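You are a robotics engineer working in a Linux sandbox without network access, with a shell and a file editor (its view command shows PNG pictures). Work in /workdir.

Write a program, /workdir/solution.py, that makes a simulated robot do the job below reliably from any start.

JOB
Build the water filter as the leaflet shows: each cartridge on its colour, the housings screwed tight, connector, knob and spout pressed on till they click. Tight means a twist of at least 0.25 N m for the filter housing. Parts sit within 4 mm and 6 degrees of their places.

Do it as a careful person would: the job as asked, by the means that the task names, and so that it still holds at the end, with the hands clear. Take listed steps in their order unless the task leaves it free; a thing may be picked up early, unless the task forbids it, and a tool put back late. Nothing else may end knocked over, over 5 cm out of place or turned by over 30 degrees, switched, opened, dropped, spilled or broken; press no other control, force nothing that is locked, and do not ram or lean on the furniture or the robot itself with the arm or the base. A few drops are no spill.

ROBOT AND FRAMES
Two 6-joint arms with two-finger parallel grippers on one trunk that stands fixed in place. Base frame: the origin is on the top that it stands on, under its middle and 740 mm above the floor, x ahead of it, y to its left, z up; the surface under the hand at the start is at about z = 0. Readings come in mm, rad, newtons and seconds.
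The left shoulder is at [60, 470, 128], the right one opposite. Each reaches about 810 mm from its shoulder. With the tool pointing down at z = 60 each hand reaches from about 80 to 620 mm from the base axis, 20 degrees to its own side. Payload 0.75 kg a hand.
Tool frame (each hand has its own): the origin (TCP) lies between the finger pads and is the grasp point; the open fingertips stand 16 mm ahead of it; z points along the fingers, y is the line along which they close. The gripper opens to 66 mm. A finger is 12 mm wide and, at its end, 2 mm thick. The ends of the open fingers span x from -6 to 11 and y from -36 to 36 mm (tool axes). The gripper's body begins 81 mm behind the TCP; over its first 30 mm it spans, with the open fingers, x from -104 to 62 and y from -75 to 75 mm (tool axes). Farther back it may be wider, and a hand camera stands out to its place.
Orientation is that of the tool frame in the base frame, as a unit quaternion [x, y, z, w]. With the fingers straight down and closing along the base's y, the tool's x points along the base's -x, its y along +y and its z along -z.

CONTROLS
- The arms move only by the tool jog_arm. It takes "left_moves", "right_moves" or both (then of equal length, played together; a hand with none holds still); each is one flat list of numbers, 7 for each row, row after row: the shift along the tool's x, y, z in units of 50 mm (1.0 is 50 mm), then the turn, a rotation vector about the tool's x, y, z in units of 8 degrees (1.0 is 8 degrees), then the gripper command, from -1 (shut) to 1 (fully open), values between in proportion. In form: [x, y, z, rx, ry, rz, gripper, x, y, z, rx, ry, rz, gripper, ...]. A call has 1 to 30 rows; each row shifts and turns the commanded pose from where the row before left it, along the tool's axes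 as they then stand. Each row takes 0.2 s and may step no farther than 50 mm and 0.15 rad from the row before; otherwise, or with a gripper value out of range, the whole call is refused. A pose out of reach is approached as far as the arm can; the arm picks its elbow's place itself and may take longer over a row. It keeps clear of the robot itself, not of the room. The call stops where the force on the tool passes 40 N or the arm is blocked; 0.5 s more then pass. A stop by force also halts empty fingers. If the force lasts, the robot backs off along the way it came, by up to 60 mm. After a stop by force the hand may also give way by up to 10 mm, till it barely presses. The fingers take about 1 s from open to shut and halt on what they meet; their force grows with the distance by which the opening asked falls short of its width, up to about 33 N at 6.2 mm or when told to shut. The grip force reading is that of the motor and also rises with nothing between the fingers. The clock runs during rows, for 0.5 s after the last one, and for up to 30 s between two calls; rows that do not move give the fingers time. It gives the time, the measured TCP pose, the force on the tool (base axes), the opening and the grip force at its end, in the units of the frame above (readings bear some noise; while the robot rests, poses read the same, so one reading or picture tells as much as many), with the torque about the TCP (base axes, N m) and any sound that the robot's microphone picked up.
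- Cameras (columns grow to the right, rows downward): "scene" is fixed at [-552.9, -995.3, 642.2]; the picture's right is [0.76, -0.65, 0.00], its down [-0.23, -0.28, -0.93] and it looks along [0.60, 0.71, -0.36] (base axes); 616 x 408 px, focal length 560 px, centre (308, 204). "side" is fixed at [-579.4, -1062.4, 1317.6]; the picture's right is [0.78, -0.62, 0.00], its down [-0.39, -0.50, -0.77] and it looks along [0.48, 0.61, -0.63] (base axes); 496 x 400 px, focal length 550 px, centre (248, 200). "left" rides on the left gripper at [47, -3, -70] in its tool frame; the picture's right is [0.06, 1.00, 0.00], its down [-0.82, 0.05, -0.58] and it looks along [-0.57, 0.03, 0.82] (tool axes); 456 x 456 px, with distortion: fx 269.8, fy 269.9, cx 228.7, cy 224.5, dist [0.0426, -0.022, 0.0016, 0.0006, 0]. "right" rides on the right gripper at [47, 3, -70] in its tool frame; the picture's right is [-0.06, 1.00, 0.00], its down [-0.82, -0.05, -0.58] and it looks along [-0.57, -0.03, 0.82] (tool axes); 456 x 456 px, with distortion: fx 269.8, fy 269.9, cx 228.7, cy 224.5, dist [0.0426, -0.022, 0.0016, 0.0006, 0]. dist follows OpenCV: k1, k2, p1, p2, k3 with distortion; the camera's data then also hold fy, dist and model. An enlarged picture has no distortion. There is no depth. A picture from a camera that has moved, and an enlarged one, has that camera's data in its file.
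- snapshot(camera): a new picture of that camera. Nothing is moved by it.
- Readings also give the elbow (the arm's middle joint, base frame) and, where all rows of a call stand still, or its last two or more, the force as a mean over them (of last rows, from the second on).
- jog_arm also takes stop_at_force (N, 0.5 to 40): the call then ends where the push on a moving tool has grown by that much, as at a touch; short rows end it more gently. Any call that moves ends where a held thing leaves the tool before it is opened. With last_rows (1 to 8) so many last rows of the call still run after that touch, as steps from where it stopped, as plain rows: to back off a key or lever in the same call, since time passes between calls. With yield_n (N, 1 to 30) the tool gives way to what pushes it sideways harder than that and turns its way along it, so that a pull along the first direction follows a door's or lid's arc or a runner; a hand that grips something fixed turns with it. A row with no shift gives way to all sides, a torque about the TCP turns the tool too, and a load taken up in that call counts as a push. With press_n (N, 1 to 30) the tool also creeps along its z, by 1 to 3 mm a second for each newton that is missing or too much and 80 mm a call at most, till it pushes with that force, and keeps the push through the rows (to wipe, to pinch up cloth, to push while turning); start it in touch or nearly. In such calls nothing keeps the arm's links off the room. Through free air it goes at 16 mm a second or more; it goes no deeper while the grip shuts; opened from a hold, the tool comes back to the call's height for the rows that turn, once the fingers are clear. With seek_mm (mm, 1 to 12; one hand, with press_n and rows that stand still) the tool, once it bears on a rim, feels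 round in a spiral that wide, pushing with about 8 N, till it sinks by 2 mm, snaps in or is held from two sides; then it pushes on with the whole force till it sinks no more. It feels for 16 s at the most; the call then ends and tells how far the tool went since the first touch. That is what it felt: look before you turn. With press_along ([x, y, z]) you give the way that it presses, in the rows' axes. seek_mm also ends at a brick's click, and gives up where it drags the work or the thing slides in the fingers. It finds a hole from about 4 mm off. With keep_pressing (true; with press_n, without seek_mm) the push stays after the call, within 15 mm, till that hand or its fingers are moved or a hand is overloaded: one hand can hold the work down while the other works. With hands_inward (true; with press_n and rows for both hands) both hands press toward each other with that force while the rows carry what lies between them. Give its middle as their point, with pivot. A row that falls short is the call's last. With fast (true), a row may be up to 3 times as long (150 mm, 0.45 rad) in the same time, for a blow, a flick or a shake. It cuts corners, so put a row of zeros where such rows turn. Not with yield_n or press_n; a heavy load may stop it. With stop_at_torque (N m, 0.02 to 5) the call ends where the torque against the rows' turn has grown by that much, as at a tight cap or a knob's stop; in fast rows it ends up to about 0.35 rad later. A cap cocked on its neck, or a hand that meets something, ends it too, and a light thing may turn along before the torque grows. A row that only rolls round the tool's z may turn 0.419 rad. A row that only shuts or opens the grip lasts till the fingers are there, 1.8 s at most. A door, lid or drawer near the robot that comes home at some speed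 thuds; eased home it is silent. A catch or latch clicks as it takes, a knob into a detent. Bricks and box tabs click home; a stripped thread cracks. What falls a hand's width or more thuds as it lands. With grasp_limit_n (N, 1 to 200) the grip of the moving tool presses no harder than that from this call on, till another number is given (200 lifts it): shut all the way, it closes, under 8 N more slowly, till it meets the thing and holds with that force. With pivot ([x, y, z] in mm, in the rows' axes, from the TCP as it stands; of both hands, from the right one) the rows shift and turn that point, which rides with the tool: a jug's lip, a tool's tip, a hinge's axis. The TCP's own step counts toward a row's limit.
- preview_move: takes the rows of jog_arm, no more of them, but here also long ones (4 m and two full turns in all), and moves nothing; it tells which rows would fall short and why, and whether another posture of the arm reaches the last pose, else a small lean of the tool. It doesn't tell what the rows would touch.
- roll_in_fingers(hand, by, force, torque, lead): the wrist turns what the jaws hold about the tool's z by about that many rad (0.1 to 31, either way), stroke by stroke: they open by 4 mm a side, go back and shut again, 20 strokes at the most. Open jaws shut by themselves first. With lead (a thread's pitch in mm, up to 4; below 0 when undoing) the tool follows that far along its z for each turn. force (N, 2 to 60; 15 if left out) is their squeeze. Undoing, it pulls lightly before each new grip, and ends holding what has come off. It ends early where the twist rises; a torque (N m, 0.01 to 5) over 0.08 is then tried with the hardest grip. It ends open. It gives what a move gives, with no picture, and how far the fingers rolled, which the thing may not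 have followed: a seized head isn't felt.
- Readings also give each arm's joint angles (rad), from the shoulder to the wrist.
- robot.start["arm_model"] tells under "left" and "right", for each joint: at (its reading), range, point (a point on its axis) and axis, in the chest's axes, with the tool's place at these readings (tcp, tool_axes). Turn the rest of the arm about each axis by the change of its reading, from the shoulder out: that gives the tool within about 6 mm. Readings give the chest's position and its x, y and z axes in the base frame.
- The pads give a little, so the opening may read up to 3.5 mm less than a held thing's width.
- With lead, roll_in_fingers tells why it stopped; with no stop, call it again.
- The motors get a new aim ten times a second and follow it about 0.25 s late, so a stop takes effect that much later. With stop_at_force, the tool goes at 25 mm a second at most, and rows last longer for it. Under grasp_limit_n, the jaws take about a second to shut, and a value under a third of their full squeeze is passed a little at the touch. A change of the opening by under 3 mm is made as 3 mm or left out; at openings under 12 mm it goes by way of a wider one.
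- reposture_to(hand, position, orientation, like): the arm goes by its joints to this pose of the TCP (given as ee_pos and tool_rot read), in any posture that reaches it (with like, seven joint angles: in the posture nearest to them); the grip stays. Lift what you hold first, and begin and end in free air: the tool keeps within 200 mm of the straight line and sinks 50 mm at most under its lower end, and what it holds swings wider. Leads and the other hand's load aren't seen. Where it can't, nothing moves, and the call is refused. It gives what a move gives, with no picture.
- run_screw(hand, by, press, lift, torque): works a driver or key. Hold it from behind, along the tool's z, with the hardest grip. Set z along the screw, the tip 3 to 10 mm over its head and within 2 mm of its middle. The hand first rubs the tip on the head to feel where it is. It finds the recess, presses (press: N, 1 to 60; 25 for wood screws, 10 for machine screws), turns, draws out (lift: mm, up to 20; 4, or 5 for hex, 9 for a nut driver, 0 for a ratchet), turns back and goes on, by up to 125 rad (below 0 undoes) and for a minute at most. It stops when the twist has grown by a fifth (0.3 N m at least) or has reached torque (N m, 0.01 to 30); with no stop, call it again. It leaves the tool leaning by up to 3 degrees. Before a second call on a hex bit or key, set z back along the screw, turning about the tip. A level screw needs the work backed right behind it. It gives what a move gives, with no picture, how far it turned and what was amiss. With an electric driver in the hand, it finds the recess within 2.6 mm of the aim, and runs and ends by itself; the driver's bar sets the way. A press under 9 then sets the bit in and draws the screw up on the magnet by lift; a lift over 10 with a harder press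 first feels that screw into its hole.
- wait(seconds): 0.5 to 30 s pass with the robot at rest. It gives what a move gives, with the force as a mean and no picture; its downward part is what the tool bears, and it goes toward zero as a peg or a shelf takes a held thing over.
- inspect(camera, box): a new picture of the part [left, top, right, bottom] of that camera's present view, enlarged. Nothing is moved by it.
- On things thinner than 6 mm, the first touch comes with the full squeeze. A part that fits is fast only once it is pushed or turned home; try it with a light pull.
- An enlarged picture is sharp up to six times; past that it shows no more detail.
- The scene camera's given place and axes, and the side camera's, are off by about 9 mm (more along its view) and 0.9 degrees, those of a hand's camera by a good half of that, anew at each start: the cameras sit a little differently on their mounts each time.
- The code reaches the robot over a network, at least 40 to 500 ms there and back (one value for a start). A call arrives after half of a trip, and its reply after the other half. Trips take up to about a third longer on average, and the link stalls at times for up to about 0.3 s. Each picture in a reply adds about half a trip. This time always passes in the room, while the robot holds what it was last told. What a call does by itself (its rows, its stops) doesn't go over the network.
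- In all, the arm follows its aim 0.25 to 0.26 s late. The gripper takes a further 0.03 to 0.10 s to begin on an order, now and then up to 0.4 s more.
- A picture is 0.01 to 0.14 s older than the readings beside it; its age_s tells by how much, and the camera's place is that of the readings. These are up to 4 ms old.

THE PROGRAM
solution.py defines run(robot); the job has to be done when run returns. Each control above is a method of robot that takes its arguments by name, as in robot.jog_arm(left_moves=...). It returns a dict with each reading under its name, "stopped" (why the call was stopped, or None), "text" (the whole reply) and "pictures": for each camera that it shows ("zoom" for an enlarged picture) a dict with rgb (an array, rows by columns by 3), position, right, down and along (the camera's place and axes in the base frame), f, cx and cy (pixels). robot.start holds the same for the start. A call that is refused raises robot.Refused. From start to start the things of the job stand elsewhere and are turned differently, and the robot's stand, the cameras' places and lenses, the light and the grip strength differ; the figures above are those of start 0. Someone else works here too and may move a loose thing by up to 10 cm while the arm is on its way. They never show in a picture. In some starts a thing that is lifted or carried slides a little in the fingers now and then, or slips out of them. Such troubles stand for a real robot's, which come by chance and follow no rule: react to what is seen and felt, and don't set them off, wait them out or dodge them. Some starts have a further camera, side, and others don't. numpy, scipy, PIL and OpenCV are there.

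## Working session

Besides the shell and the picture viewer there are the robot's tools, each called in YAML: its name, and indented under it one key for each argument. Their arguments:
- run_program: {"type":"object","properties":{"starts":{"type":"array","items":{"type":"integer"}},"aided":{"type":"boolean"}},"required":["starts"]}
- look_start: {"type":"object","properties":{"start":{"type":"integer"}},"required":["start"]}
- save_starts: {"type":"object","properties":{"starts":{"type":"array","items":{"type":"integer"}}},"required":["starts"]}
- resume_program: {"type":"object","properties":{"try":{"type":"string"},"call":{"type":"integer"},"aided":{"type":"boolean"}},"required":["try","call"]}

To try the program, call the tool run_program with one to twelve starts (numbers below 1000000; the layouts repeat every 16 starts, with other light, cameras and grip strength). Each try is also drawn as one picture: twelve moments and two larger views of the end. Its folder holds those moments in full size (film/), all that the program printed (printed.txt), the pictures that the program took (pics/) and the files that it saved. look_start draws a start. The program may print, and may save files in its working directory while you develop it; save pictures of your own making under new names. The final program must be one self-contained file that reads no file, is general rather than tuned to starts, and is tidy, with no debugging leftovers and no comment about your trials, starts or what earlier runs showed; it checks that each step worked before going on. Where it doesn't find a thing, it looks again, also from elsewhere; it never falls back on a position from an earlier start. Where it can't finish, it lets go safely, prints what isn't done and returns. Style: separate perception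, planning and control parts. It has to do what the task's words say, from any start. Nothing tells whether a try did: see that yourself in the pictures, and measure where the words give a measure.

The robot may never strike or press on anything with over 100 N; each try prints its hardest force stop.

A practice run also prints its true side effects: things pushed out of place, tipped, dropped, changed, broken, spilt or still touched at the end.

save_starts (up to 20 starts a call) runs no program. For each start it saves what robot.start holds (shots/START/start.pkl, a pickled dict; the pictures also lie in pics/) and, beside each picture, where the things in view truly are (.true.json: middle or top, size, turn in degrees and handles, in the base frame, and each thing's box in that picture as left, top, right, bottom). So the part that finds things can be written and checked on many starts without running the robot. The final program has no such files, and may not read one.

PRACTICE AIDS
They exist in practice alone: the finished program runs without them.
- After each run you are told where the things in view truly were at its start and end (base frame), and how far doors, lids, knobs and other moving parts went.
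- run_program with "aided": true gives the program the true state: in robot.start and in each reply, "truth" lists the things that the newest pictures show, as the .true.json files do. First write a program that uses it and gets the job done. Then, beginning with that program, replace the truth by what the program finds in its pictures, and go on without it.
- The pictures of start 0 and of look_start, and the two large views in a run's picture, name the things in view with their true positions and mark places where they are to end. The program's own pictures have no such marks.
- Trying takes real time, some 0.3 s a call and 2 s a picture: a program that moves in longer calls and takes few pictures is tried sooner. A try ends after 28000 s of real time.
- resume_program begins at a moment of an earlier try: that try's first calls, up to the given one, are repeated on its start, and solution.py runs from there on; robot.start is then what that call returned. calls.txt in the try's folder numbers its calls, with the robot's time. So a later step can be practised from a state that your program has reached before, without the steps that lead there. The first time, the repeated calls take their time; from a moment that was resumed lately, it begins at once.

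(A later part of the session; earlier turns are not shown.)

```bash
cd /workdir && ls src dev && wc -l src/*.py && cat src/a_geometry.py src/b_robot_model.py
```

```text
dev:
build.sh
cal.pkl
cal3.pkl
common.py
e1.py
e10.py
e11.py
e12.py
e13.py
e13b.py
e14.py
e15.py
e16.py
e17.py
e2.py
e3.py
e4.py
e5.py
e6.py
e7.py
e8.py
e9.py
p_servo.py
t_base0.py
t_cal3.py
t_cal4.py
t_cover.py
t_err.py
t_err2.py
t_geo0.py
t_geo1.py
t_geo2.py
t_geo3.py
t_geo4.py
t_geo5.py
t_hand.py
t_kin.py
t_kin2.py
t_lay.py
t_parts.py
t_stiff.py
x_cal.py
x_fit.py
x_lib.py

src:
a_geometry.py
b_robot_model.py
c_part_models.py
d_fitting.py
e_calibration.py
f_finding.py
g_planning.py
h_arm_control.py
  188 src/a_geometry.py
  123 src/b_robot_model.py
  149 src/c_part_models.py
  219 src/d_fitting.py
   45 src/e_calibration.py
  166 src/f_finding.py
  192 src/g_planning.py
  121 src/h_arm_control.py
 1203 total
"""Builds the water filter: rings, cartridges, housings, knob, connector and spout.

Lengths are in mm, angles in rad, poses are 4 x 4 matrices in the base frame.
The file has five parts: geometry, models, perception, planning and control.
"""
import itertools
from dataclasses import dataclass, field, replace

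import cv2
import numpy as np
from scipy.optimize import least_squares
from scipy.spatial.transform import Rotation

# ======================================================================
# Geometry
# ======================================================================

UP = np.array([0.0, 0.0, 1.0])
DEG = np.pi / 180


class Trouble(Exception):
    """A step did not work out; it may be tried anew."""


def unit(v):
    return v / np.maximum(np.linalg.norm(v, axis=-1, keepdims=True), 1e-12)


def turn(vector):
    return Rotation.from_rotvec(vector).as_matrix()


def turn_vector(matrix):
    return Rotation.from_matrix(matrix).as_rotvec()


def about(axis, angle):
    """Poses that turn by the angles about the x (0), y (1) or z (2) axis."""
    angle = np.asarray(angle, float)
    out = np.broadcast_to(np.eye(4), angle.shape + (4, 4)).copy()
    i, j = (axis + 1) % 3, (axis + 2) % 3
    out[..., i, i] = out[..., j, j] = np.cos(angle)
    out[..., j, i] = np.sin(angle)
    out[..., i, j] = -np.sin(angle)
    return out


def pose(rotation, position):
    out = np.eye(4)
    out[:3, :3], out[:3, 3] = rotation, position
    return out


def shift(x=0.0, y=0.0, z=0.0):
    return pose(np.eye(3), (x, y, z))


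def flat(x, y, yaw, z=0.0):
    return shift(x, y, z) @ about(2, yaw)


def inverse(poses):
    return np.linalg.inv(poses)


def carry(poses, points):
    """The points, given in the frames of the poses, in the outer frame."""
    moved = np.asarray(points, float) @ np.swapaxes(poses[..., :3, :3], -1, -2)
    return moved + (poses[..., None, :3, 3] if np.ndim(points) > 1 else poses[..., :3, 3])


def heading(frame):
    return np.arctan2(frame[1, 0], frame[0, 0])


def wrap(angle):
    return (angle + np.pi) % (2 * np.pi) - np.pi


def angle_between(a, b):
    return np.arccos(np.clip(np.sum(a * b, axis=-1), -1, 1))


def swing(a, b):
    """The smallest rotation that takes the direction a to the direction b."""
    return turn(unit(np.cross(a, b)) * angle_between(a, b))


def difference(a, b):
    """Shift and turn, in outer axes, that lead from pose b to pose a."""
    return np.r_[a[:3, 3] - b[:3, 3], turn_vector(a[:3, :3] @ b[:3, :3].T)]


def nudged(frame, step):
    return pose(turn(step[3:]) @ frame[:3, :3], frame[:3, 3] + step[:3])


def circle(radius, z, count=12, start=0.0, end=2 * np.pi):
    a = start + (end - start) * (np.arange(count) + 0.5) / count
    return np.c_[radius * np.cos(a), radius * np.sin(a), np.full(count, z)]


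def lattice(xs, ys, zs):
    return np.array(list(itertools.product(*map(np.atleast_1d, (xs, ys, zs)))), float)


@dataclass(frozen=True, eq=False)
class Solid:
    """A box, or a cylinder along z with an optional bore."""
    frame: np.ndarray
    half: np.ndarray
    colour: tuple
    radius: float = 1e4
    bore: float = 0.0
    rims: bool = True

    @property
    def is_round(self):
        return self.radius < 1e3


def tube(radius, low, high, colour, bore=0.0, at=(0, 0), rims=True):
    half = np.array([radius, radius, (high - low) / 2])
    return Solid(shift(*at, (low + high) / 2), half, colour, radius, bore, rims)


def block(low, high, colour):
    low, high = np.array(low, float), np.array(high, float)
    return Solid(shift(*(low + high) / 2), (high - low) / 2, colour)


def rod(radius, a, b, colour):
    a, b = np.array(a, float), np.array(b, float)
    half = np.array([radius, radius, np.linalg.norm(b - a) / 2])
    return Solid(pose(swing(UP, unit(b - a)), (a + b) / 2), half, colour, radius, rims=False)


def placed(solids, frame):
    return [replace(s, frame=frame @ s.frame) for s in solids]


def cast(solids, rays):
    """Distance to, and number of, the first solid along rays from the origin (-1: none)."""
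    frames = np.array([s.frame for s in solids])
    half = np.array([s.half for s in solids])[:, None]
    radii = np.array([[s.radius, s.bore] for s in solids])
    o = -np.einsum("mj,mjk->mk", frames[:, :3, 3], frames[:, :3, :3])[:, None]
    d = rays @ frames[:, :3, :3]
    d = np.where(np.abs(d) < 1e-9, 1e-9, d)
    middle, width = -o / d, half / np.abs(d)
    enter, leave = (middle - width).max(2), (middle + width).min(2)
    slope = d[..., 0] ** 2 + d[..., 1] ** 2
    nearest = -(o[..., 0] * d[..., 0] + o[..., 1] * d[..., 1]) / slope
    miss = (o[..., 0] ** 2 + o[..., 1] ** 2) / slope - nearest ** 2
    outer = np.sqrt(np.maximum(radii[:, :1] ** 2 / slope - miss, 0))
    inner = np.sqrt(np.maximum(radii[:, 1:] ** 2 / slope - miss, 0))
    enter, leave = np.maximum(enter, nearest - outer), np.minimum(leave, nearest + outer)
    enter = np.where((np.abs(enter - nearest) < inner) & (radii[:, 1:] > 0), nearest + inner, enter)
    enter = np.where((enter < leave) & (enter > 0), enter, np.inf)
    first = enter.argmin(0)
    distance = enter[first, np.arange(len(rays))]
    return distance, np.where(np.isfinite(distance), first, -1)


def distance_to(solids, points, limit=60.0):
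    """Signed distance from the points to the nearest solid, cut off at the limit."""
    flat_points = points.reshape(-1, 3)
    best = np.full(len(flat_points), limit)
    if not len(flat_points):
        return best.reshape(points.shape[:-1])
    low, high = flat_points.min(0), flat_points.max(0)
    for s in solids:
        centre = s.frame[:3, 3]
        reach = np.abs(s.frame[:3, :3]) @ s.half + limit
        if np.any(centre + reach < low) or np.any(centre - reach > high):
            continue
        local = (flat_points - centre) @ s.frame[:3, :3]
        over = np.abs(local) - s.half
        if s.is_round:
            radial = np.hypot(local[:, 0], local[:, 1])
            over[:, 0] = np.maximum(radial - s.radius, s.bore - radial if s.bore else -1e3)
            over[:, 1] = -1e3
        outside = np.maximum(over, 0)
        deepest = np.maximum(np.maximum(over[:, 0], over[:, 1]), over[:, 2])
        best = np.minimum(best, np.sqrt(np.einsum("ij,ij->i", outside, outside)) + np.minimum(deepest, 0))
    return best.reshape(points.shape[:-1])


# ======================================================================
# Models: the arms
# ======================================================================

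UPPER_ARM, ELBOW_BEND = np.hypot(300, 59.55), np.arctan2(59.55, 300)
FOREARM, HAND_LENGTH = 300.0, 199.7
# The ranges that are used keep the elbow and the wrist from getting straight.
JOINT_LOW = np.array([-2.1, -1.815, 0.38, -3.05, 0.1, -3.05])
JOINT_HIGH = np.array([2.1, 1.222, 3.0, 3.05, 2.199, 3.05])
SHOULDERS = {"left": np.array([60.0, 470.0, 128.0]), "right": np.array([60.0, -470.0, 128.0])}
JOINT_SIGNS = {"left": np.array([-1, 1, 1, -1, 1, -1.0]), "right": np.ones(6)}
FULL_OPENING = 66.0
FINGERTIP = 17.0


class Linkage:
    """Kinematics of one arm, and how its true pose departs from the one that the motors read.

    `errors` holds six joint offsets, six joint compliances under the arm's own weight, the
    shift and turn of the hand camera on its mount, and those of the whole arm on the table.
    """
    EXPECTED = np.r_[np.zeros(6), np.array([0, 0, -0.05, 0.35, 0.4, 0]) * DEG, np.zeros(12)]
    SPREAD = np.r_[np.array([3, 0.7, 0.7, 4, 2, 3, 0.01, 0.04, 0.1, 0.2, 0.2, 0.01]) * DEG,
                   [5.0] * 3, [0.5 * DEG] * 3, 2.5, 2.5, 1.5, 0.25 * DEG, 0.25 * DEG, 0.01 * DEG]

    def __init__(self, side, mount):
        self.shoulder = SHOULDERS[side]
        self.mount = mount
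        self.errors = self.EXPECTED.copy()
        self.calibrated = False

    def links(self, q):
        """Frames at the shoulder, elbow, wrist (before and after its pitch) and tool."""
        base = shift(*self.shoulder) @ about(2, q[..., 0])
        elbow = base @ about(1, q[..., 1] + ELBOW_BEND) @ shift(z=UPPER_ARM) @ about(1, q[..., 2] - ELBOW_BEND)
        forearm = elbow @ shift(z=FOREARM) @ about(2, q[..., 3])
        wrist = forearm @ about(1, q[..., 4])
        return base, elbow, forearm, wrist, wrist @ about(2, q[..., 5]) @ shift(z=HAND_LENGTH)

    def forward(self, q):
        return self.links(q)[-1]

    def reach(self, wrists):
        """The first three joint angles that put the wrist at these places; NaN where none do."""
        w = wrists - self.shoulder
        c = ((w ** 2).sum(-1) - UPPER_ARM ** 2 - FOREARM ** 2) / (2 * UPPER_ARM * FOREARM)
        bend = np.arccos(np.where(np.abs(c) > 1, np.nan, c))
        lean = np.arctan2(np.hypot(w[..., 0], w[..., 1]), w[..., 2])
        lean = lean - np.arctan2(FOREARM * np.sin(bend), UPPER_ARM + FOREARM * np.cos(bend))
        return np.stack([np.arctan2(w[..., 1], w[..., 0]), lean - ELBOW_BEND, bend + ELBOW_BEND], -1)

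    def solve(self, tools):
        q = self.reach(tools[..., :3, 3] - tools[..., :3, 2] * HAND_LENGTH)
        r = about(1, -q[..., 1] - q[..., 2]) @ about(2, -q[..., 0]) @ tools
        wrist = [np.arctan2(r[..., 1, 2], r[..., 0, 2]), np.arccos(np.clip(r[..., 2, 2], -1, 1)),
                 np.arctan2(r[..., 2, 1], -r[..., 2, 0])]
        return np.concatenate([q, np.stack(wrist, -1)], -1)

    def weight_torques(self, q):
        base, elbow, forearm, wrist, tool = self.links(q)
        s, e, w = base[..., :3, 3], elbow[..., :3, 3], wrist[..., :3, 3]
        masses = [(1, (s + e) / 2), (2, (e + w) / 2), (5, carry(tool, [-5, 0, -110]))]
        joints = [(s, base[..., :3, 2]), (s, base[..., :3, 1]), (e, elbow[..., :3, 1]),
                  (w, forearm[..., :3, 2]), (w, wrist[..., :3, 1]), (w, wrist[..., :3, 2])]
        weight = -0.00785 * UP
        return np.stack([sum((np.cross(c - point, weight) * axis).sum(-1) for last, c in masses if last >= j)
                         for j, (point, axis) in enumerate(joints)], -1)

    def true_joints(self, read):
        return read + self.errors[:6] + self.errors[6:12] * self.weight_torques(read)

    def read_joints(self, true):
        return true - (self.true_joints(true - self.errors[:6]) - (true - self.errors[:6]))

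    def footing(self):
        return nudged(shift(*self.shoulder), self.errors[18:]) @ shift(*-self.shoulder)

    def true_tool(self, read):
        """Where the tool truly is when the motors read these joint angles."""
        return self.footing() @ self.forward(self.true_joints(read))

    def readings_for(self, tools):
        """The joint angles to be read when the tool truly has these poses."""
        return self.read_joints(self.solve(inverse(self.footing()) @ tools))

    def camera_mount(self):
        return nudged(self.mount, self.errors[12:18])


def joint_margin(q):
    """How far the joints are from their limits (negative: beyond them or out of reach)."""
    return np.nan_to_num(np.minimum(q - JOINT_LOW, JOINT_HIGH - q).min(-1), nan=-1.0)


# Cross-sections of a finger: z, its span in x, and its inner and outer face beyond half the opening.
FINGER_SECTIONS = np.array([[FINGERTIP, -1, 10, 0, 2], [0, -6, 14, 0, 9.5], [-20, -14, 19, 1.5, 18],
                            [-40, -24, 28, 3, 26], [-56, -24, 28, 4, 26]])


def finger_corners(opening, side, sections=FINGER_SECTIONS):
    return np.vstack([lattice([x0, x1], side * (opening / 2 + np.array([y0, y1])), z) for z, x0, x1, y0, y1 in sections])


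def finger_points(opening):
    """Points on the surface of both fingers."""
    sections = np.array([[np.interp(-z, -FINGER_SECTIONS[:, 0], column) for column in FINGER_SECTIONS.T]
                         for z in (FINGERTIP, 9, 0, -12, -26, -40, -56)])
    corners = [finger_corners(opening, side, sections) for side in (1, -1)]
    backs = [lattice((x0 + x1) / 2, np.array([1, -1]) * (opening / 2 + y1), z) for z, x0, x1, _, y1 in sections[3:]]
    return np.vstack(corners + backs)


# The hand behind its fingers, as balls (x, y, z, radius): rail, camera, motor, bracket and wrist.
HAND_BALLS = np.array([[x, y, -81, 14] for x in (-9, 9) for y in np.linspace(-65, 65, 7)]
                      + [[51, 0, -79, 15], [30, 0, -82, 8], [-10, 0, -112, 33], [-52, 0, -120, 20]]
                      + [[x, y, z, 20] for x, z in ((-97, -108), (-76, -118)) for y in (-8, 8)]
                      + [[-5, 6, -150, 42], [0, 0, -195, 38]], float)


def hand_balls(opening):
    fingers = finger_points(opening)
    return np.vstack([np.c_[fingers, np.zeros(len(fingers))], HAND_BALLS])
```

```bash
cd /workdir && cat src/c_part_models.py src/d_fitting.py src/e_calibration.py
```

```text
# ======================================================================
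# Models: the things on the table
# ======================================================================

WHITE, TABLE, BLACK = (190, 190, 190), (105, 105, 105), (28, 28, 28)
GREEN, YELLOW, BLUE = (45, 125, 55), (175, 130, 15), (25, 65, 150)
RED, WOOD, CHROME = (165, 55, 35), (145, 108, 60), (np.nan,) * 3


@dataclass(frozen=True, eq=False)
class Rest:
    """A way to lie on the table, and the height at which the thing then is widest."""
    pose: np.ndarray
    level: float
    has_heading: bool = True


@dataclass(frozen=True, eq=False)
class Grip:
    """A pose of the tool in a part's frame, and how much it is to be avoided."""
    tool: np.ndarray
    width: float
    cost: float


@dataclass(frozen=True, eq=False)
class Kind:
    """A kind of thing. Parts have their axis along z, and the end that goes in first at the origin."""
    name: str
    shape: list
    hull: list
    rests: list
    grips: list = ()
    is_round: bool = True

    @property
    def middle(self):
        return np.mean([s.frame[:3, 3] for s in self.hull], 0)

    @property
    def size(self):
        return 2 * max(np.linalg.norm(s.frame[:3, 3] - self.middle) + np.hypot(s.half[:2].max(), s.half[2])
                       for s in self.hull)


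def standing(level, z=0.0, has_heading=False):
    return Rest(shift(z=z), level, has_heading)


def lying(radius, length):
    return Rest(shift(z=radius) @ about(1, np.pi / 2) @ shift(z=-length / 2), radius)


def upside_down(length, level):
    return Rest(shift(z=length) @ about(1, np.pi), level, False)


def grips(point, pad, width, costs, flip_cost=0.0, azimuth=0.0):
    """Grips that put the point between the pads, `pad` mm ahead of the TCP.

    `costs` lists the slopes (deg) at which the fingers point down the part's axis. The camera is
    on the lower side of the hand, or on the upper side in the flipped grips.
    """
    return [Grip(about(2, azimuth * DEG) @ shift(*point) @ about(1, (90 + slope) * DEG) @ about(2, flip)
                 @ shift(-3, 0, -pad), width, cost + extra)
            for slope, cost in costs.items() for flip, extra in ((0, 0), (np.pi, flip_cost))
            if extra is not None and not (flip and slope == 90)]


SLAB_TOP, COLLAR_TOP = 34.2, 50.2
COLLARS = {YELLOW: (-105, 0), BLACK: (-20, 0), BLUE: (65, 0)}
INLET, OUTLET, VALVE = (-167, 0), (166.4, 19.8), (134.7, -23.9)


def base_shape():
    solids = [block([-188.5, -48.5, 2], [188.5, 48.5, 32.2], WHITE), block([-186, -46, 2], [186, 46, SLAB_TOP], WHITE)]
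    for z in (7.2, SLAB_TOP - 5.7):
        corners = lattice([-184.3, 184.3], [-44.3, 44.3], z)[[0, 1, 3, 2]]
        solids += [rod(5.7, corners[k], corners[k - 1], WHITE) for k in range(4)]
    for colour, at in COLLARS.items():
        shaded = tuple(np.array(colour) * 0.3 + 40)
        solids += [tube(23, SLAB_TOP, COLLAR_TOP, WHITE, 19.6, at), tube(6, SLAB_TOP, 55.7, colour, 0, at),
                   tube(19.7, SLAB_TOP, COLLAR_TOP - 0.02, shaded, 19.59, at, rims=False),
                   tube(19.6, SLAB_TOP, SLAB_TOP + 0.5, shaded, 0, at, rims=False)]
    return solids + [tube(11, SLAB_TOP, 49, GREEN, 0, INLET), tube(5.3, SLAB_TOP, 49.01, BLACK, 0, INLET),
                     tube(10, SLAB_TOP, 52.9, CHROME, 0, OUTLET), tube(5.8, SLAB_TOP, 52.91, CHROME, 0, OUTLET),
                     tube(9.8, SLAB_TOP, 39.8, BLACK, 0, VALVE), tube(4.1, 39.8, 52.3, CHROME, 0, VALVE)]


def spout_shape():
    bend = [(34 * (1 - np.cos(a)), 0, 120 + 34 * np.sin(a)) for a in np.linspace(0, 163 * DEG, 9)]
    line = [(0, 0, 43)] + bend
    return [tube(5, 0, 17, CHROME), tube(9, 17, 43, CHROME)] + [rod(5, a, b, CHROME) for a, b in zip(line, line[1:])]


def cartridge(name, colour):
    shape = [tube(18, 0, 6.5, WHITE), tube(17.8, 6.5, 89.8, colour), tube(18, 89.8, 95.3, WHITE, 6.9),
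             tube(6.9, 89.8, 90.3, BLACK, rims=False)]
    costs = {90: 0, 75: 0.2, 60: 0.5, 45: 0.9, 30: 1.5}
    return Kind(name, shape, [tube(18, 0, 95.3, colour)], [standing(94), lying(18, 95.3)],
                grips((0, 0, 76), 8, 36, costs, 1.5))


BASE = Kind("filter base", base_shape(),
            [block([-190, -50, 0], [190, 50, SLAB_TOP], WHITE)]
            + [tube(r, SLAB_TOP, z, WHITE, 0, at) for r, z, at in [(11, 50, INLET), (10, 53, OUTLET), (10, 52, VALVE)]
               + [(23, COLLAR_TOP, at) for at in COLLARS.values()] + [(6, 56, at) for at in COLLARS.values()]],
            [standing(40, has_heading=True)], is_round=False)

RING_SHAPE = [tube(29.5, 0.2, 4.6, RED, 24.2)]
RING = Kind("sealing ring", RING_SHAPE, RING_SHAPE, [standing(18, z=14), standing(4)],
            [grip for wall in (26.85, -26.85) for pad, extra in ((12, 0), (15.6, 2)) for grip in
             grips((0, wall, 2.5), pad, 5.3, {90: extra, 75: extra + 0.5, 60: extra + 1.2, 45: extra + 2.5}, 1.5)])

CARTRIDGES = {YELLOW: cartridge("sediment cartridge", YELLOW), BLACK: cartridge("carbon cartridge", BLACK),
              BLUE: cartridge("mineral cartridge", BLUE)}

HOUSING = Kind("filter housing", [tube(28.7, 0, 12.2, WHITE, 27), tube(28.1, 82.2, 101.4, WHITE)],
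               [tube(28.5, 0, 101.4, WHITE)], [lying(28.3, 101.4), standing(100), upside_down(101.4, 100)],
               grips((0, 0, 76), 3, 56, {60: 0.8, 50: 0.2, 40: 0, 30: 0.2, 20: 0.6, 10: 1.2, -45: 1}, 0.3)
               + grips((0, 0, 90), 3, 56, {90: 0, 75: 0.3}))

KNOB = Kind("flow knob", [tube(14.3, 0, 18.7, BLACK)], [tube(14.3, 0, 21, BLACK)], [standing(12), lying(14.3, 21)],
            grips((0, 0, 12), 8, 28, {90: 0, 75: 0.4, 60: 1, 45: 2}, 1.0))

CONNECTOR_SHAPE = [tube(5, 0, 13.7, WHITE), tube(9.3, 13.7, 31.7, GREEN), tube(4.7, 31.7, 49.7, WHITE)]
CONNECTOR = Kind("hose connector", CONNECTOR_SHAPE, CONNECTOR_SHAPE, [lying(9.4, 49.7)],
                 grips((0, 0, 23), 11, 19, {90: 0, 75: 0.1, 60: 0.6, 50: 0.2, 40: 0, 30: 0.2, 20: 0.8}))

SPOUT = Kind("filter spout", spout_shape(), spout_shape(),
             [Rest(shift(-20, side * -80, 9) @ about(0, side * -91.8 * DEG), 7) for side in (1, -1)],
             grips((0, 0, 126), 3, 10, {90: 0, 75: 0.3, 105: 0.4, 60: 0.8}, None)
             + [grip for azimuth in (90, -90, 60, -60, 120, -120, 30, -30) for grip in
                grips((0, 0, 72), 11, 10, {45: 1.5, 30: 1.5, 15: 2}, 0.0, azimuth)], is_round=False)

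BOARD_SHAPE = [block([-35, -125, 0], [35, 125, 5], WOOD)] + [block([x - 2, -125, 5], [x + 2, 125, 14], WOOD)
                                                             for x in (-12, 12)]
BOARD = Kind("ribbed board", BOARD_SHAPE, BOARD_SHAPE, [standing(8, has_heading=True)], is_round=False)

HOLDER_HULL = [block([-35, -75, 0], [35, 75, 25], WOOD)]
HOLDER = Kind("spout holder", HOLDER_HULL + [tube(5.5, 24, 25.01, BLACK, at=(0, -40))], HOLDER_HULL,
              [standing(24, has_heading=True)], is_round=False)
SPOUT_IN_HOLDER = shift(0, 45, 5)

# The pole between the arms, and what the arms stand on.
FURNITURE = [tube(48, 0, 60, BLACK), tube(40, 60, 135, BLACK), rod(24, (0, 0, 100), (-160, 0, 570), BLACK)] + [
    tube(radius, low, high, BLACK, at=shoulder[:2])
    for shoulder in SHOULDERS.values() for radius, low, high in ((110, 0, 25), (80, 25, 90), (55, 90, 170))]

# ======================================================================
# Perception: fitting shapes to the edges in pictures
# ======================================================================


def picture_pose(picture):
    u, _, vt = np.linalg.svd(np.c_[picture["right"], picture["down"], picture["along"]])
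    return pose(u @ vt, picture["position"])


class View:
    """A picture of a hand camera, with the readings at which it was taken."""

    def __init__(self, picture, linkage, joints, opening):
        self.linkage, self.joints, self.opening = linkage, joints, opening
        self.focal = np.array([picture["f"], picture.get("fy", picture["f"])])
        self.centre = np.array([picture["cx"], picture["cy"]]) - 0.5
        self.lens = np.array(picture.get("dist", np.zeros(5)))
        self.rgb = np.asarray(picture["rgb"], np.uint8)
        self.size = np.array(self.rgb.shape[1::-1])
        self.image = cv2.GaussianBlur(self.rgb.astype(np.float32), (0, 0), 0.7)
        self.locate()

    def locate(self):
        """Place the camera, and mask the fingers, by the arm's present calibration."""
        self.tool = self.linkage.true_tool(self.joints)
        self.pose = self.tool @ self.linkage.camera_mount()
        self.from_world = inverse(self.pose)
        fingers = np.zeros(self.rgb.shape[:2], np.uint8)
        for side, k in itertools.product((1, -1), range(len(FINGER_SECTIONS) - 1)):
            corners = carry(self.tool, finger_corners(self.opening, side, FINGER_SECTIONS[k:k + 2]))
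            cv2.fillConvexPoly(fingers, cv2.convexHull(self.project(corners).round().astype(np.int32)), 1)
        rim = self.focal[0] * (0.012 if self.linkage.calibrated else 0.09)
        self.clear = cv2.distanceTransform(1 - fingers, cv2.DIST_L2, 3) > rim

    def pixels(self, points):
        """Pixels of points given in the camera's frame."""
        x = points[..., :2] / np.maximum(points[..., 2:], 1.0)
        k1, k2, p1, p2, _ = self.lens
        near = np.clip(x, -1, 1)
        r2, xy = (near ** 2).sum(-1, keepdims=True), near[..., :1] * near[..., 1:]
        x = x * (1 + k1 * r2 + k2 * r2 ** 2) + 2 * xy * [p1, p2] + (r2 + 2 * near ** 2) * [p2, p1]
        return np.clip(x * self.focal + self.centre, -2e4, 2e4)

    def project(self, points):
        return self.pixels(carry(self.from_world, points))

    def shows(self, pixels, border=2):
        inside = ((pixels >= border) & (pixels <= self.size - 1 - border)).all(-1)
        at = np.clip(pixels.round().astype(int), 0, self.size - 1)
        return inside & self.clear[at[..., 1], at[..., 0]]

    def sample(self, pixels, image=None):
        image = self.image if image is None else image
        at = pixels.astype(np.float32)
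        return cv2.remap(image, at[..., 0], at[..., 1], cv2.INTER_LINEAR, borderMode=cv2.BORDER_REPLICATE)


def outline(solid, step):
    """Points and tangents along the edges of a solid that is given in the camera's frame."""
    eye, half = -solid.frame[:3, 3] @ solid.frame[:3, :3], solid.half
    points, tangents = [np.zeros((0, 3))], [np.zeros((0, 3))]

    def add_line(a, b):
        n = max(1, int(np.linalg.norm(b - a) / step))
        points.append(a + (b - a) * (np.arange(n)[:, None] + 0.5) / n)
        tangents.append(np.tile(unit(b - a), (n, 1)))

    if not solid.is_round:
        for axis, i, j in itertools.product(range(3), (1, -1), (1, -1)):
            add_line(half * np.roll([-1, i, j], axis), half * np.roll([1, i, j], axis))
    else:
        for radius, z in itertools.product((solid.radius, solid.bore), (-half[2], half[2])):
            if radius and solid.rims:
                points.append(circle(radius, z, max(8, int(2 * np.pi * radius / step))))
                tangents.append(points[-1][:, [1, 0, 2]] * [-1, 1, 0] / radius)
        away = np.hypot(eye[0], eye[1])
        for side in (1, -1) if away > solid.radius else ():
            a = np.arctan2(eye[1], eye[0]) + side * np.arccos(solid.radius / away)
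            foot = solid.radius * np.array([np.cos(a), np.sin(a), 0])
            add_line(foot - half[2] * UP, foot + half[2] * UP)
    return carry(solid.frame, np.vstack(points)), np.vstack(tangents) @ solid.frame[:3, :3].T


@dataclass
class Edges:
    """Edge points that a view should show, with the change of colour across them."""
    points: np.ndarray
    pixels: np.ndarray
    normals: np.ndarray
    contrast: np.ndarray
    owner: np.ndarray


def in_front_of(others, rays):
    """Those of the solids (camera frame) that any of the rays may meet."""
    if not others:
        return []
    centres = np.array([s.frame[:3, 3] for s in others])
    sizes = np.array([np.linalg.norm(s.half) for s in others])
    along = np.maximum(centres @ rays.T, 0).max(1)
    return [s for s, met in zip(others, (centres ** 2).sum(1) - along ** 2 < (sizes + 3) ** 2) if met]


def expected_edges(view, solids, others, most=260):
    """The visible edges of the solids (base frame) among the others; None if there are too few."""
    solids, others = placed(solids, view.from_world), placed(others, view.from_world)
    span = 2 * max(np.linalg.norm(s.half) for s in solids)
    spacing = [max(min(5 * np.linalg.norm(s.frame[:3, 3]) / view.focal[0], span / 16), span / 120) for s in solids]
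    outlines = [outline(s, step) for s, step in zip(solids, spacing)]
    points, tangents = map(np.vstack, zip(*outlines))
    owner = np.repeat(np.arange(len(solids)), [len(p) for p, _ in outlines])
    keep = np.flatnonzero((points[:, 2] > 20) & view.shows(view.pixels(points), 3))
    if len(keep) < 12:
        return None
    keep = keep[::1 + len(keep) // (4 * most)]
    points, tangents, owner = points[keep], tangents[keep], owner[keep]
    depth = np.linalg.norm(points, axis=1)
    across = unit(np.cross(points, tangents)) * depth[:, None] / 1500
    scene = solids + in_front_of(others, unit(points))
    hit, which = cast(scene, unit(np.vstack([points + across, points - across])))
    hit, which = hit.reshape(2, -1), which.reshape(2, -1)
    colours = np.array([s.colour for s in scene] + [TABLE], float)
    contrast = colours[which[0]] - colours[which[1]]
    alike = np.linalg.norm(contrast, axis=1) < 30
    stands_out = np.abs(np.minimum(hit[0], 1e4) - np.minimum(hit[1], 1e4)) > 8
    own = which == owner
    keep = np.where(own, np.abs(hit - depth) < 5, hit > depth - 0.6).all(0)
    keep &= (own[0] != own[1]) & (stands_out | ~alike)
    if keep.sum() < 10:
        return None
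    contrast[alike] = np.nan
    points, tangents, across = points[keep], tangents[keep], across[keep]
    pixels = view.pixels(points)
    normals = unit(view.pixels(points + 0.1 * tangents) - pixels)[:, ::-1] * [-1, 1]
    normals *= np.sign(((view.pixels(points + across) - pixels) * normals).sum(1))[:, None]
    return Edges(points, pixels, normals, unit(contrast[keep]), owner[keep])


def match_edges(view, edges, reach):
    """For each expected edge point: how many pixels off the picture has it, and how clearly."""
    offsets = np.linspace(-1, 1, 33) * (reach + 1)
    lines = edges.pixels[:, None] + offsets[:, None] * edges.normals[:, None]
    ahead, behind = (view.sample(lines + side * edges.normals[:, None]) for side in (1, -1))
    change = ahead - behind
    unsigned = np.isnan(edges.contrast[:, :1])
    strength = np.where(unsigned, np.linalg.norm(change, axis=2),
                        np.einsum("nkc,nc->nk", change, np.nan_to_num(edges.contrast)))
    peak = view.shows(lines)
    peak[:, 1:-1] &= (strength[:, 1:-1] >= strength[:, :-2]) & (strength[:, 1:-1] > strength[:, 2:])
    merit = np.where(peak, np.sqrt(np.maximum(strength, 0)) * np.exp(-0.5 * (offsets / reach) ** 2), 0)[:, 1:-1]
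    i, j = np.arange(len(merit)), merit.argmax(1) + 1
    a, b, c = strength[i, j - 1], strength[i, j], strength[i, j + 1]
    fraction = 0.5 * np.clip((a - c) / np.minimum(a - 2 * b + c, -1e-6), -1, 1)
    brightness = (ahead[i, j] + behind[i, j]).mean(1) / 2 + 30
    clarity = np.clip((b / brightness - 0.04) / 0.14, 0, 1) * (merit.max(1) > 0)
    return offsets[j] + fraction * (offsets[1] - offsets[0]), clarity


def edge_slopes(view, edges, centre):
    """Pixels that the edges move for a shift of the shape and a turn about the centre (base axes)."""
    moved = view.pixels(edges.points[:, None] + 0.01 * view.from_world[:3, :3].T) - edges.pixels[:, None]
    slopes = np.einsum("nkc,nc->nk", moved, edges.normals) / 0.01
    return np.c_[slopes, np.cross(carry(view.pose, edges.points) - centre, slopes)]


@dataclass
class Fit:
    pose: np.ndarray
    score: float = 0.0
    count: int = 0
    information: np.ndarray = field(default_factory=lambda: np.zeros((6, 6)))
    likeness: float = 0.0

    @property
    def merit(self):
        return self.score * max(self.likeness, 0.0)


def slack(shift_mm, turn_deg, axes=np.eye(3), pivot=(0, 0, 0)):
    """Information matrix of a guess that may be off by so much along and about the axes.

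    The turns are about the pivot, which is given from the guess's origin.
    """
    spread = np.r_[np.broadcast_to(shift_mm, 3), np.broadcast_to(turn_deg, 3) * DEG]
    at_pivot = np.eye(6)
    at_pivot[:3, 3:] = np.cross(np.eye(3), pivot).T
    local = np.kron(np.eye(2), axes.T) @ at_pivot / spread[:, None]
    return local.T @ local


def fit_shape(views, solids, guess, prior, others=(), reaches=(7, 4, 2, 1.5)):
    """Move the shape from the guess till its edges lie on those of the views.

    The reaches, in pixels of an unenlarged picture, say how far to search in each round.
    """
    result = Fit(guess)
    for reach in reaches:
        found = []
        for view in views:
            edges = expected_edges(view, placed(solids, result.pose), others)
            if edges is not None:
                scale = max(1.0, view.focal[0] / 350)
                off, clarity = match_edges(view, edges, reach * scale)
                found.append(np.c_[edge_slopes(view, edges, result.pose[:3, 3]) / scale, off / scale, clarity])
        if not found:
            return Fit(guess)
        found = np.vstack(found)
        slopes, off, clarity = found[:, :6], found[:, 6], found[:, 7]
        pull, step = prior @ difference(guess, result.pose), np.zeros(6)
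        for width in reach / np.array([1, 1.5, 2, 3]):
            weights = clarity / (1 + ((off - slopes @ step) / width) ** 2) ** 2
            weights *= min(1.0, 150 * len(views) / len(off)) / max(1.0, width) ** 2
            information = (slopes.T * weights) @ slopes
            step = np.linalg.solve(information + prior, (slopes.T * weights) @ off + pull)
        score = np.mean(clarity * (np.abs(off - slopes @ step) < 1))
        result = Fit(nudged(result.pose, step), score, len(off), information)
    return result


# ======================================================================
# Perception: calibrating the arms on the filter base
# ======================================================================


class Calibration:
    """Finds the errors of both arms, and the base's place, from how the base appears to the hands."""

    def __init__(self, linkages):
        self.linkages = list(linkages)
        self.sightings = {linkage: [] for linkage in self.linkages}
        self.base = None

    def add(self, view, fit):
        into_camera = np.kron(np.eye(2), view.from_world[:3, :3])
        covariance = np.linalg.inv(into_camera @ fit.information @ into_camera.T + slack(50, 20))
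        covariance += np.linalg.inv(slack(0.2, 0.06))
        weights = np.linalg.cholesky(np.linalg.inv(covariance)).T
        self.sightings[view.linkage].append((view.joints, view.from_world @ fit.pose, weights))
        self.base = fit.pose if self.base is None else self.base

    def misfits(self, linkage, base):
        joints, seen, weights = map(np.array, zip(*self.sightings[linkage]))
        predicted = inverse(linkage.true_tool(joints) @ linkage.camera_mount()) @ base
        turns = turn_vector(predicted[:, :3, :3] @ seen[:, :3, :3].transpose(0, 2, 1))
        return np.einsum("nij,nj->ni", weights, np.c_[predicted[:, :3, 3] - seen[:, :3, 3], turns])

    def solve(self):
        arms = [linkage for linkage in self.linkages if self.sightings[linkage]]

        def residuals(x):
            self.base = flat(x[0], x[1], x[2] * DEG)
            out = [x[3:]]
            for linkage, errors in zip(arms, x[3:].reshape(len(arms), -1)):
                linkage.errors = linkage.EXPECTED + errors * linkage.SPREAD
                misfit = self.misfits(linkage, self.base)
                out.append((misfit / (1 + (misfit ** 2).sum(1, keepdims=True) / 20) ** 0.4).ravel())
            return np.concatenate(out)

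        start = [self.base[:2, 3], [heading(self.base) / DEG]] + [(k.errors - k.EXPECTED) / k.SPREAD for k in arms]
        solution = least_squares(residuals, np.concatenate(start), ftol=1e-3, max_nfev=12)
        residuals(solution.x)
        return solution
```

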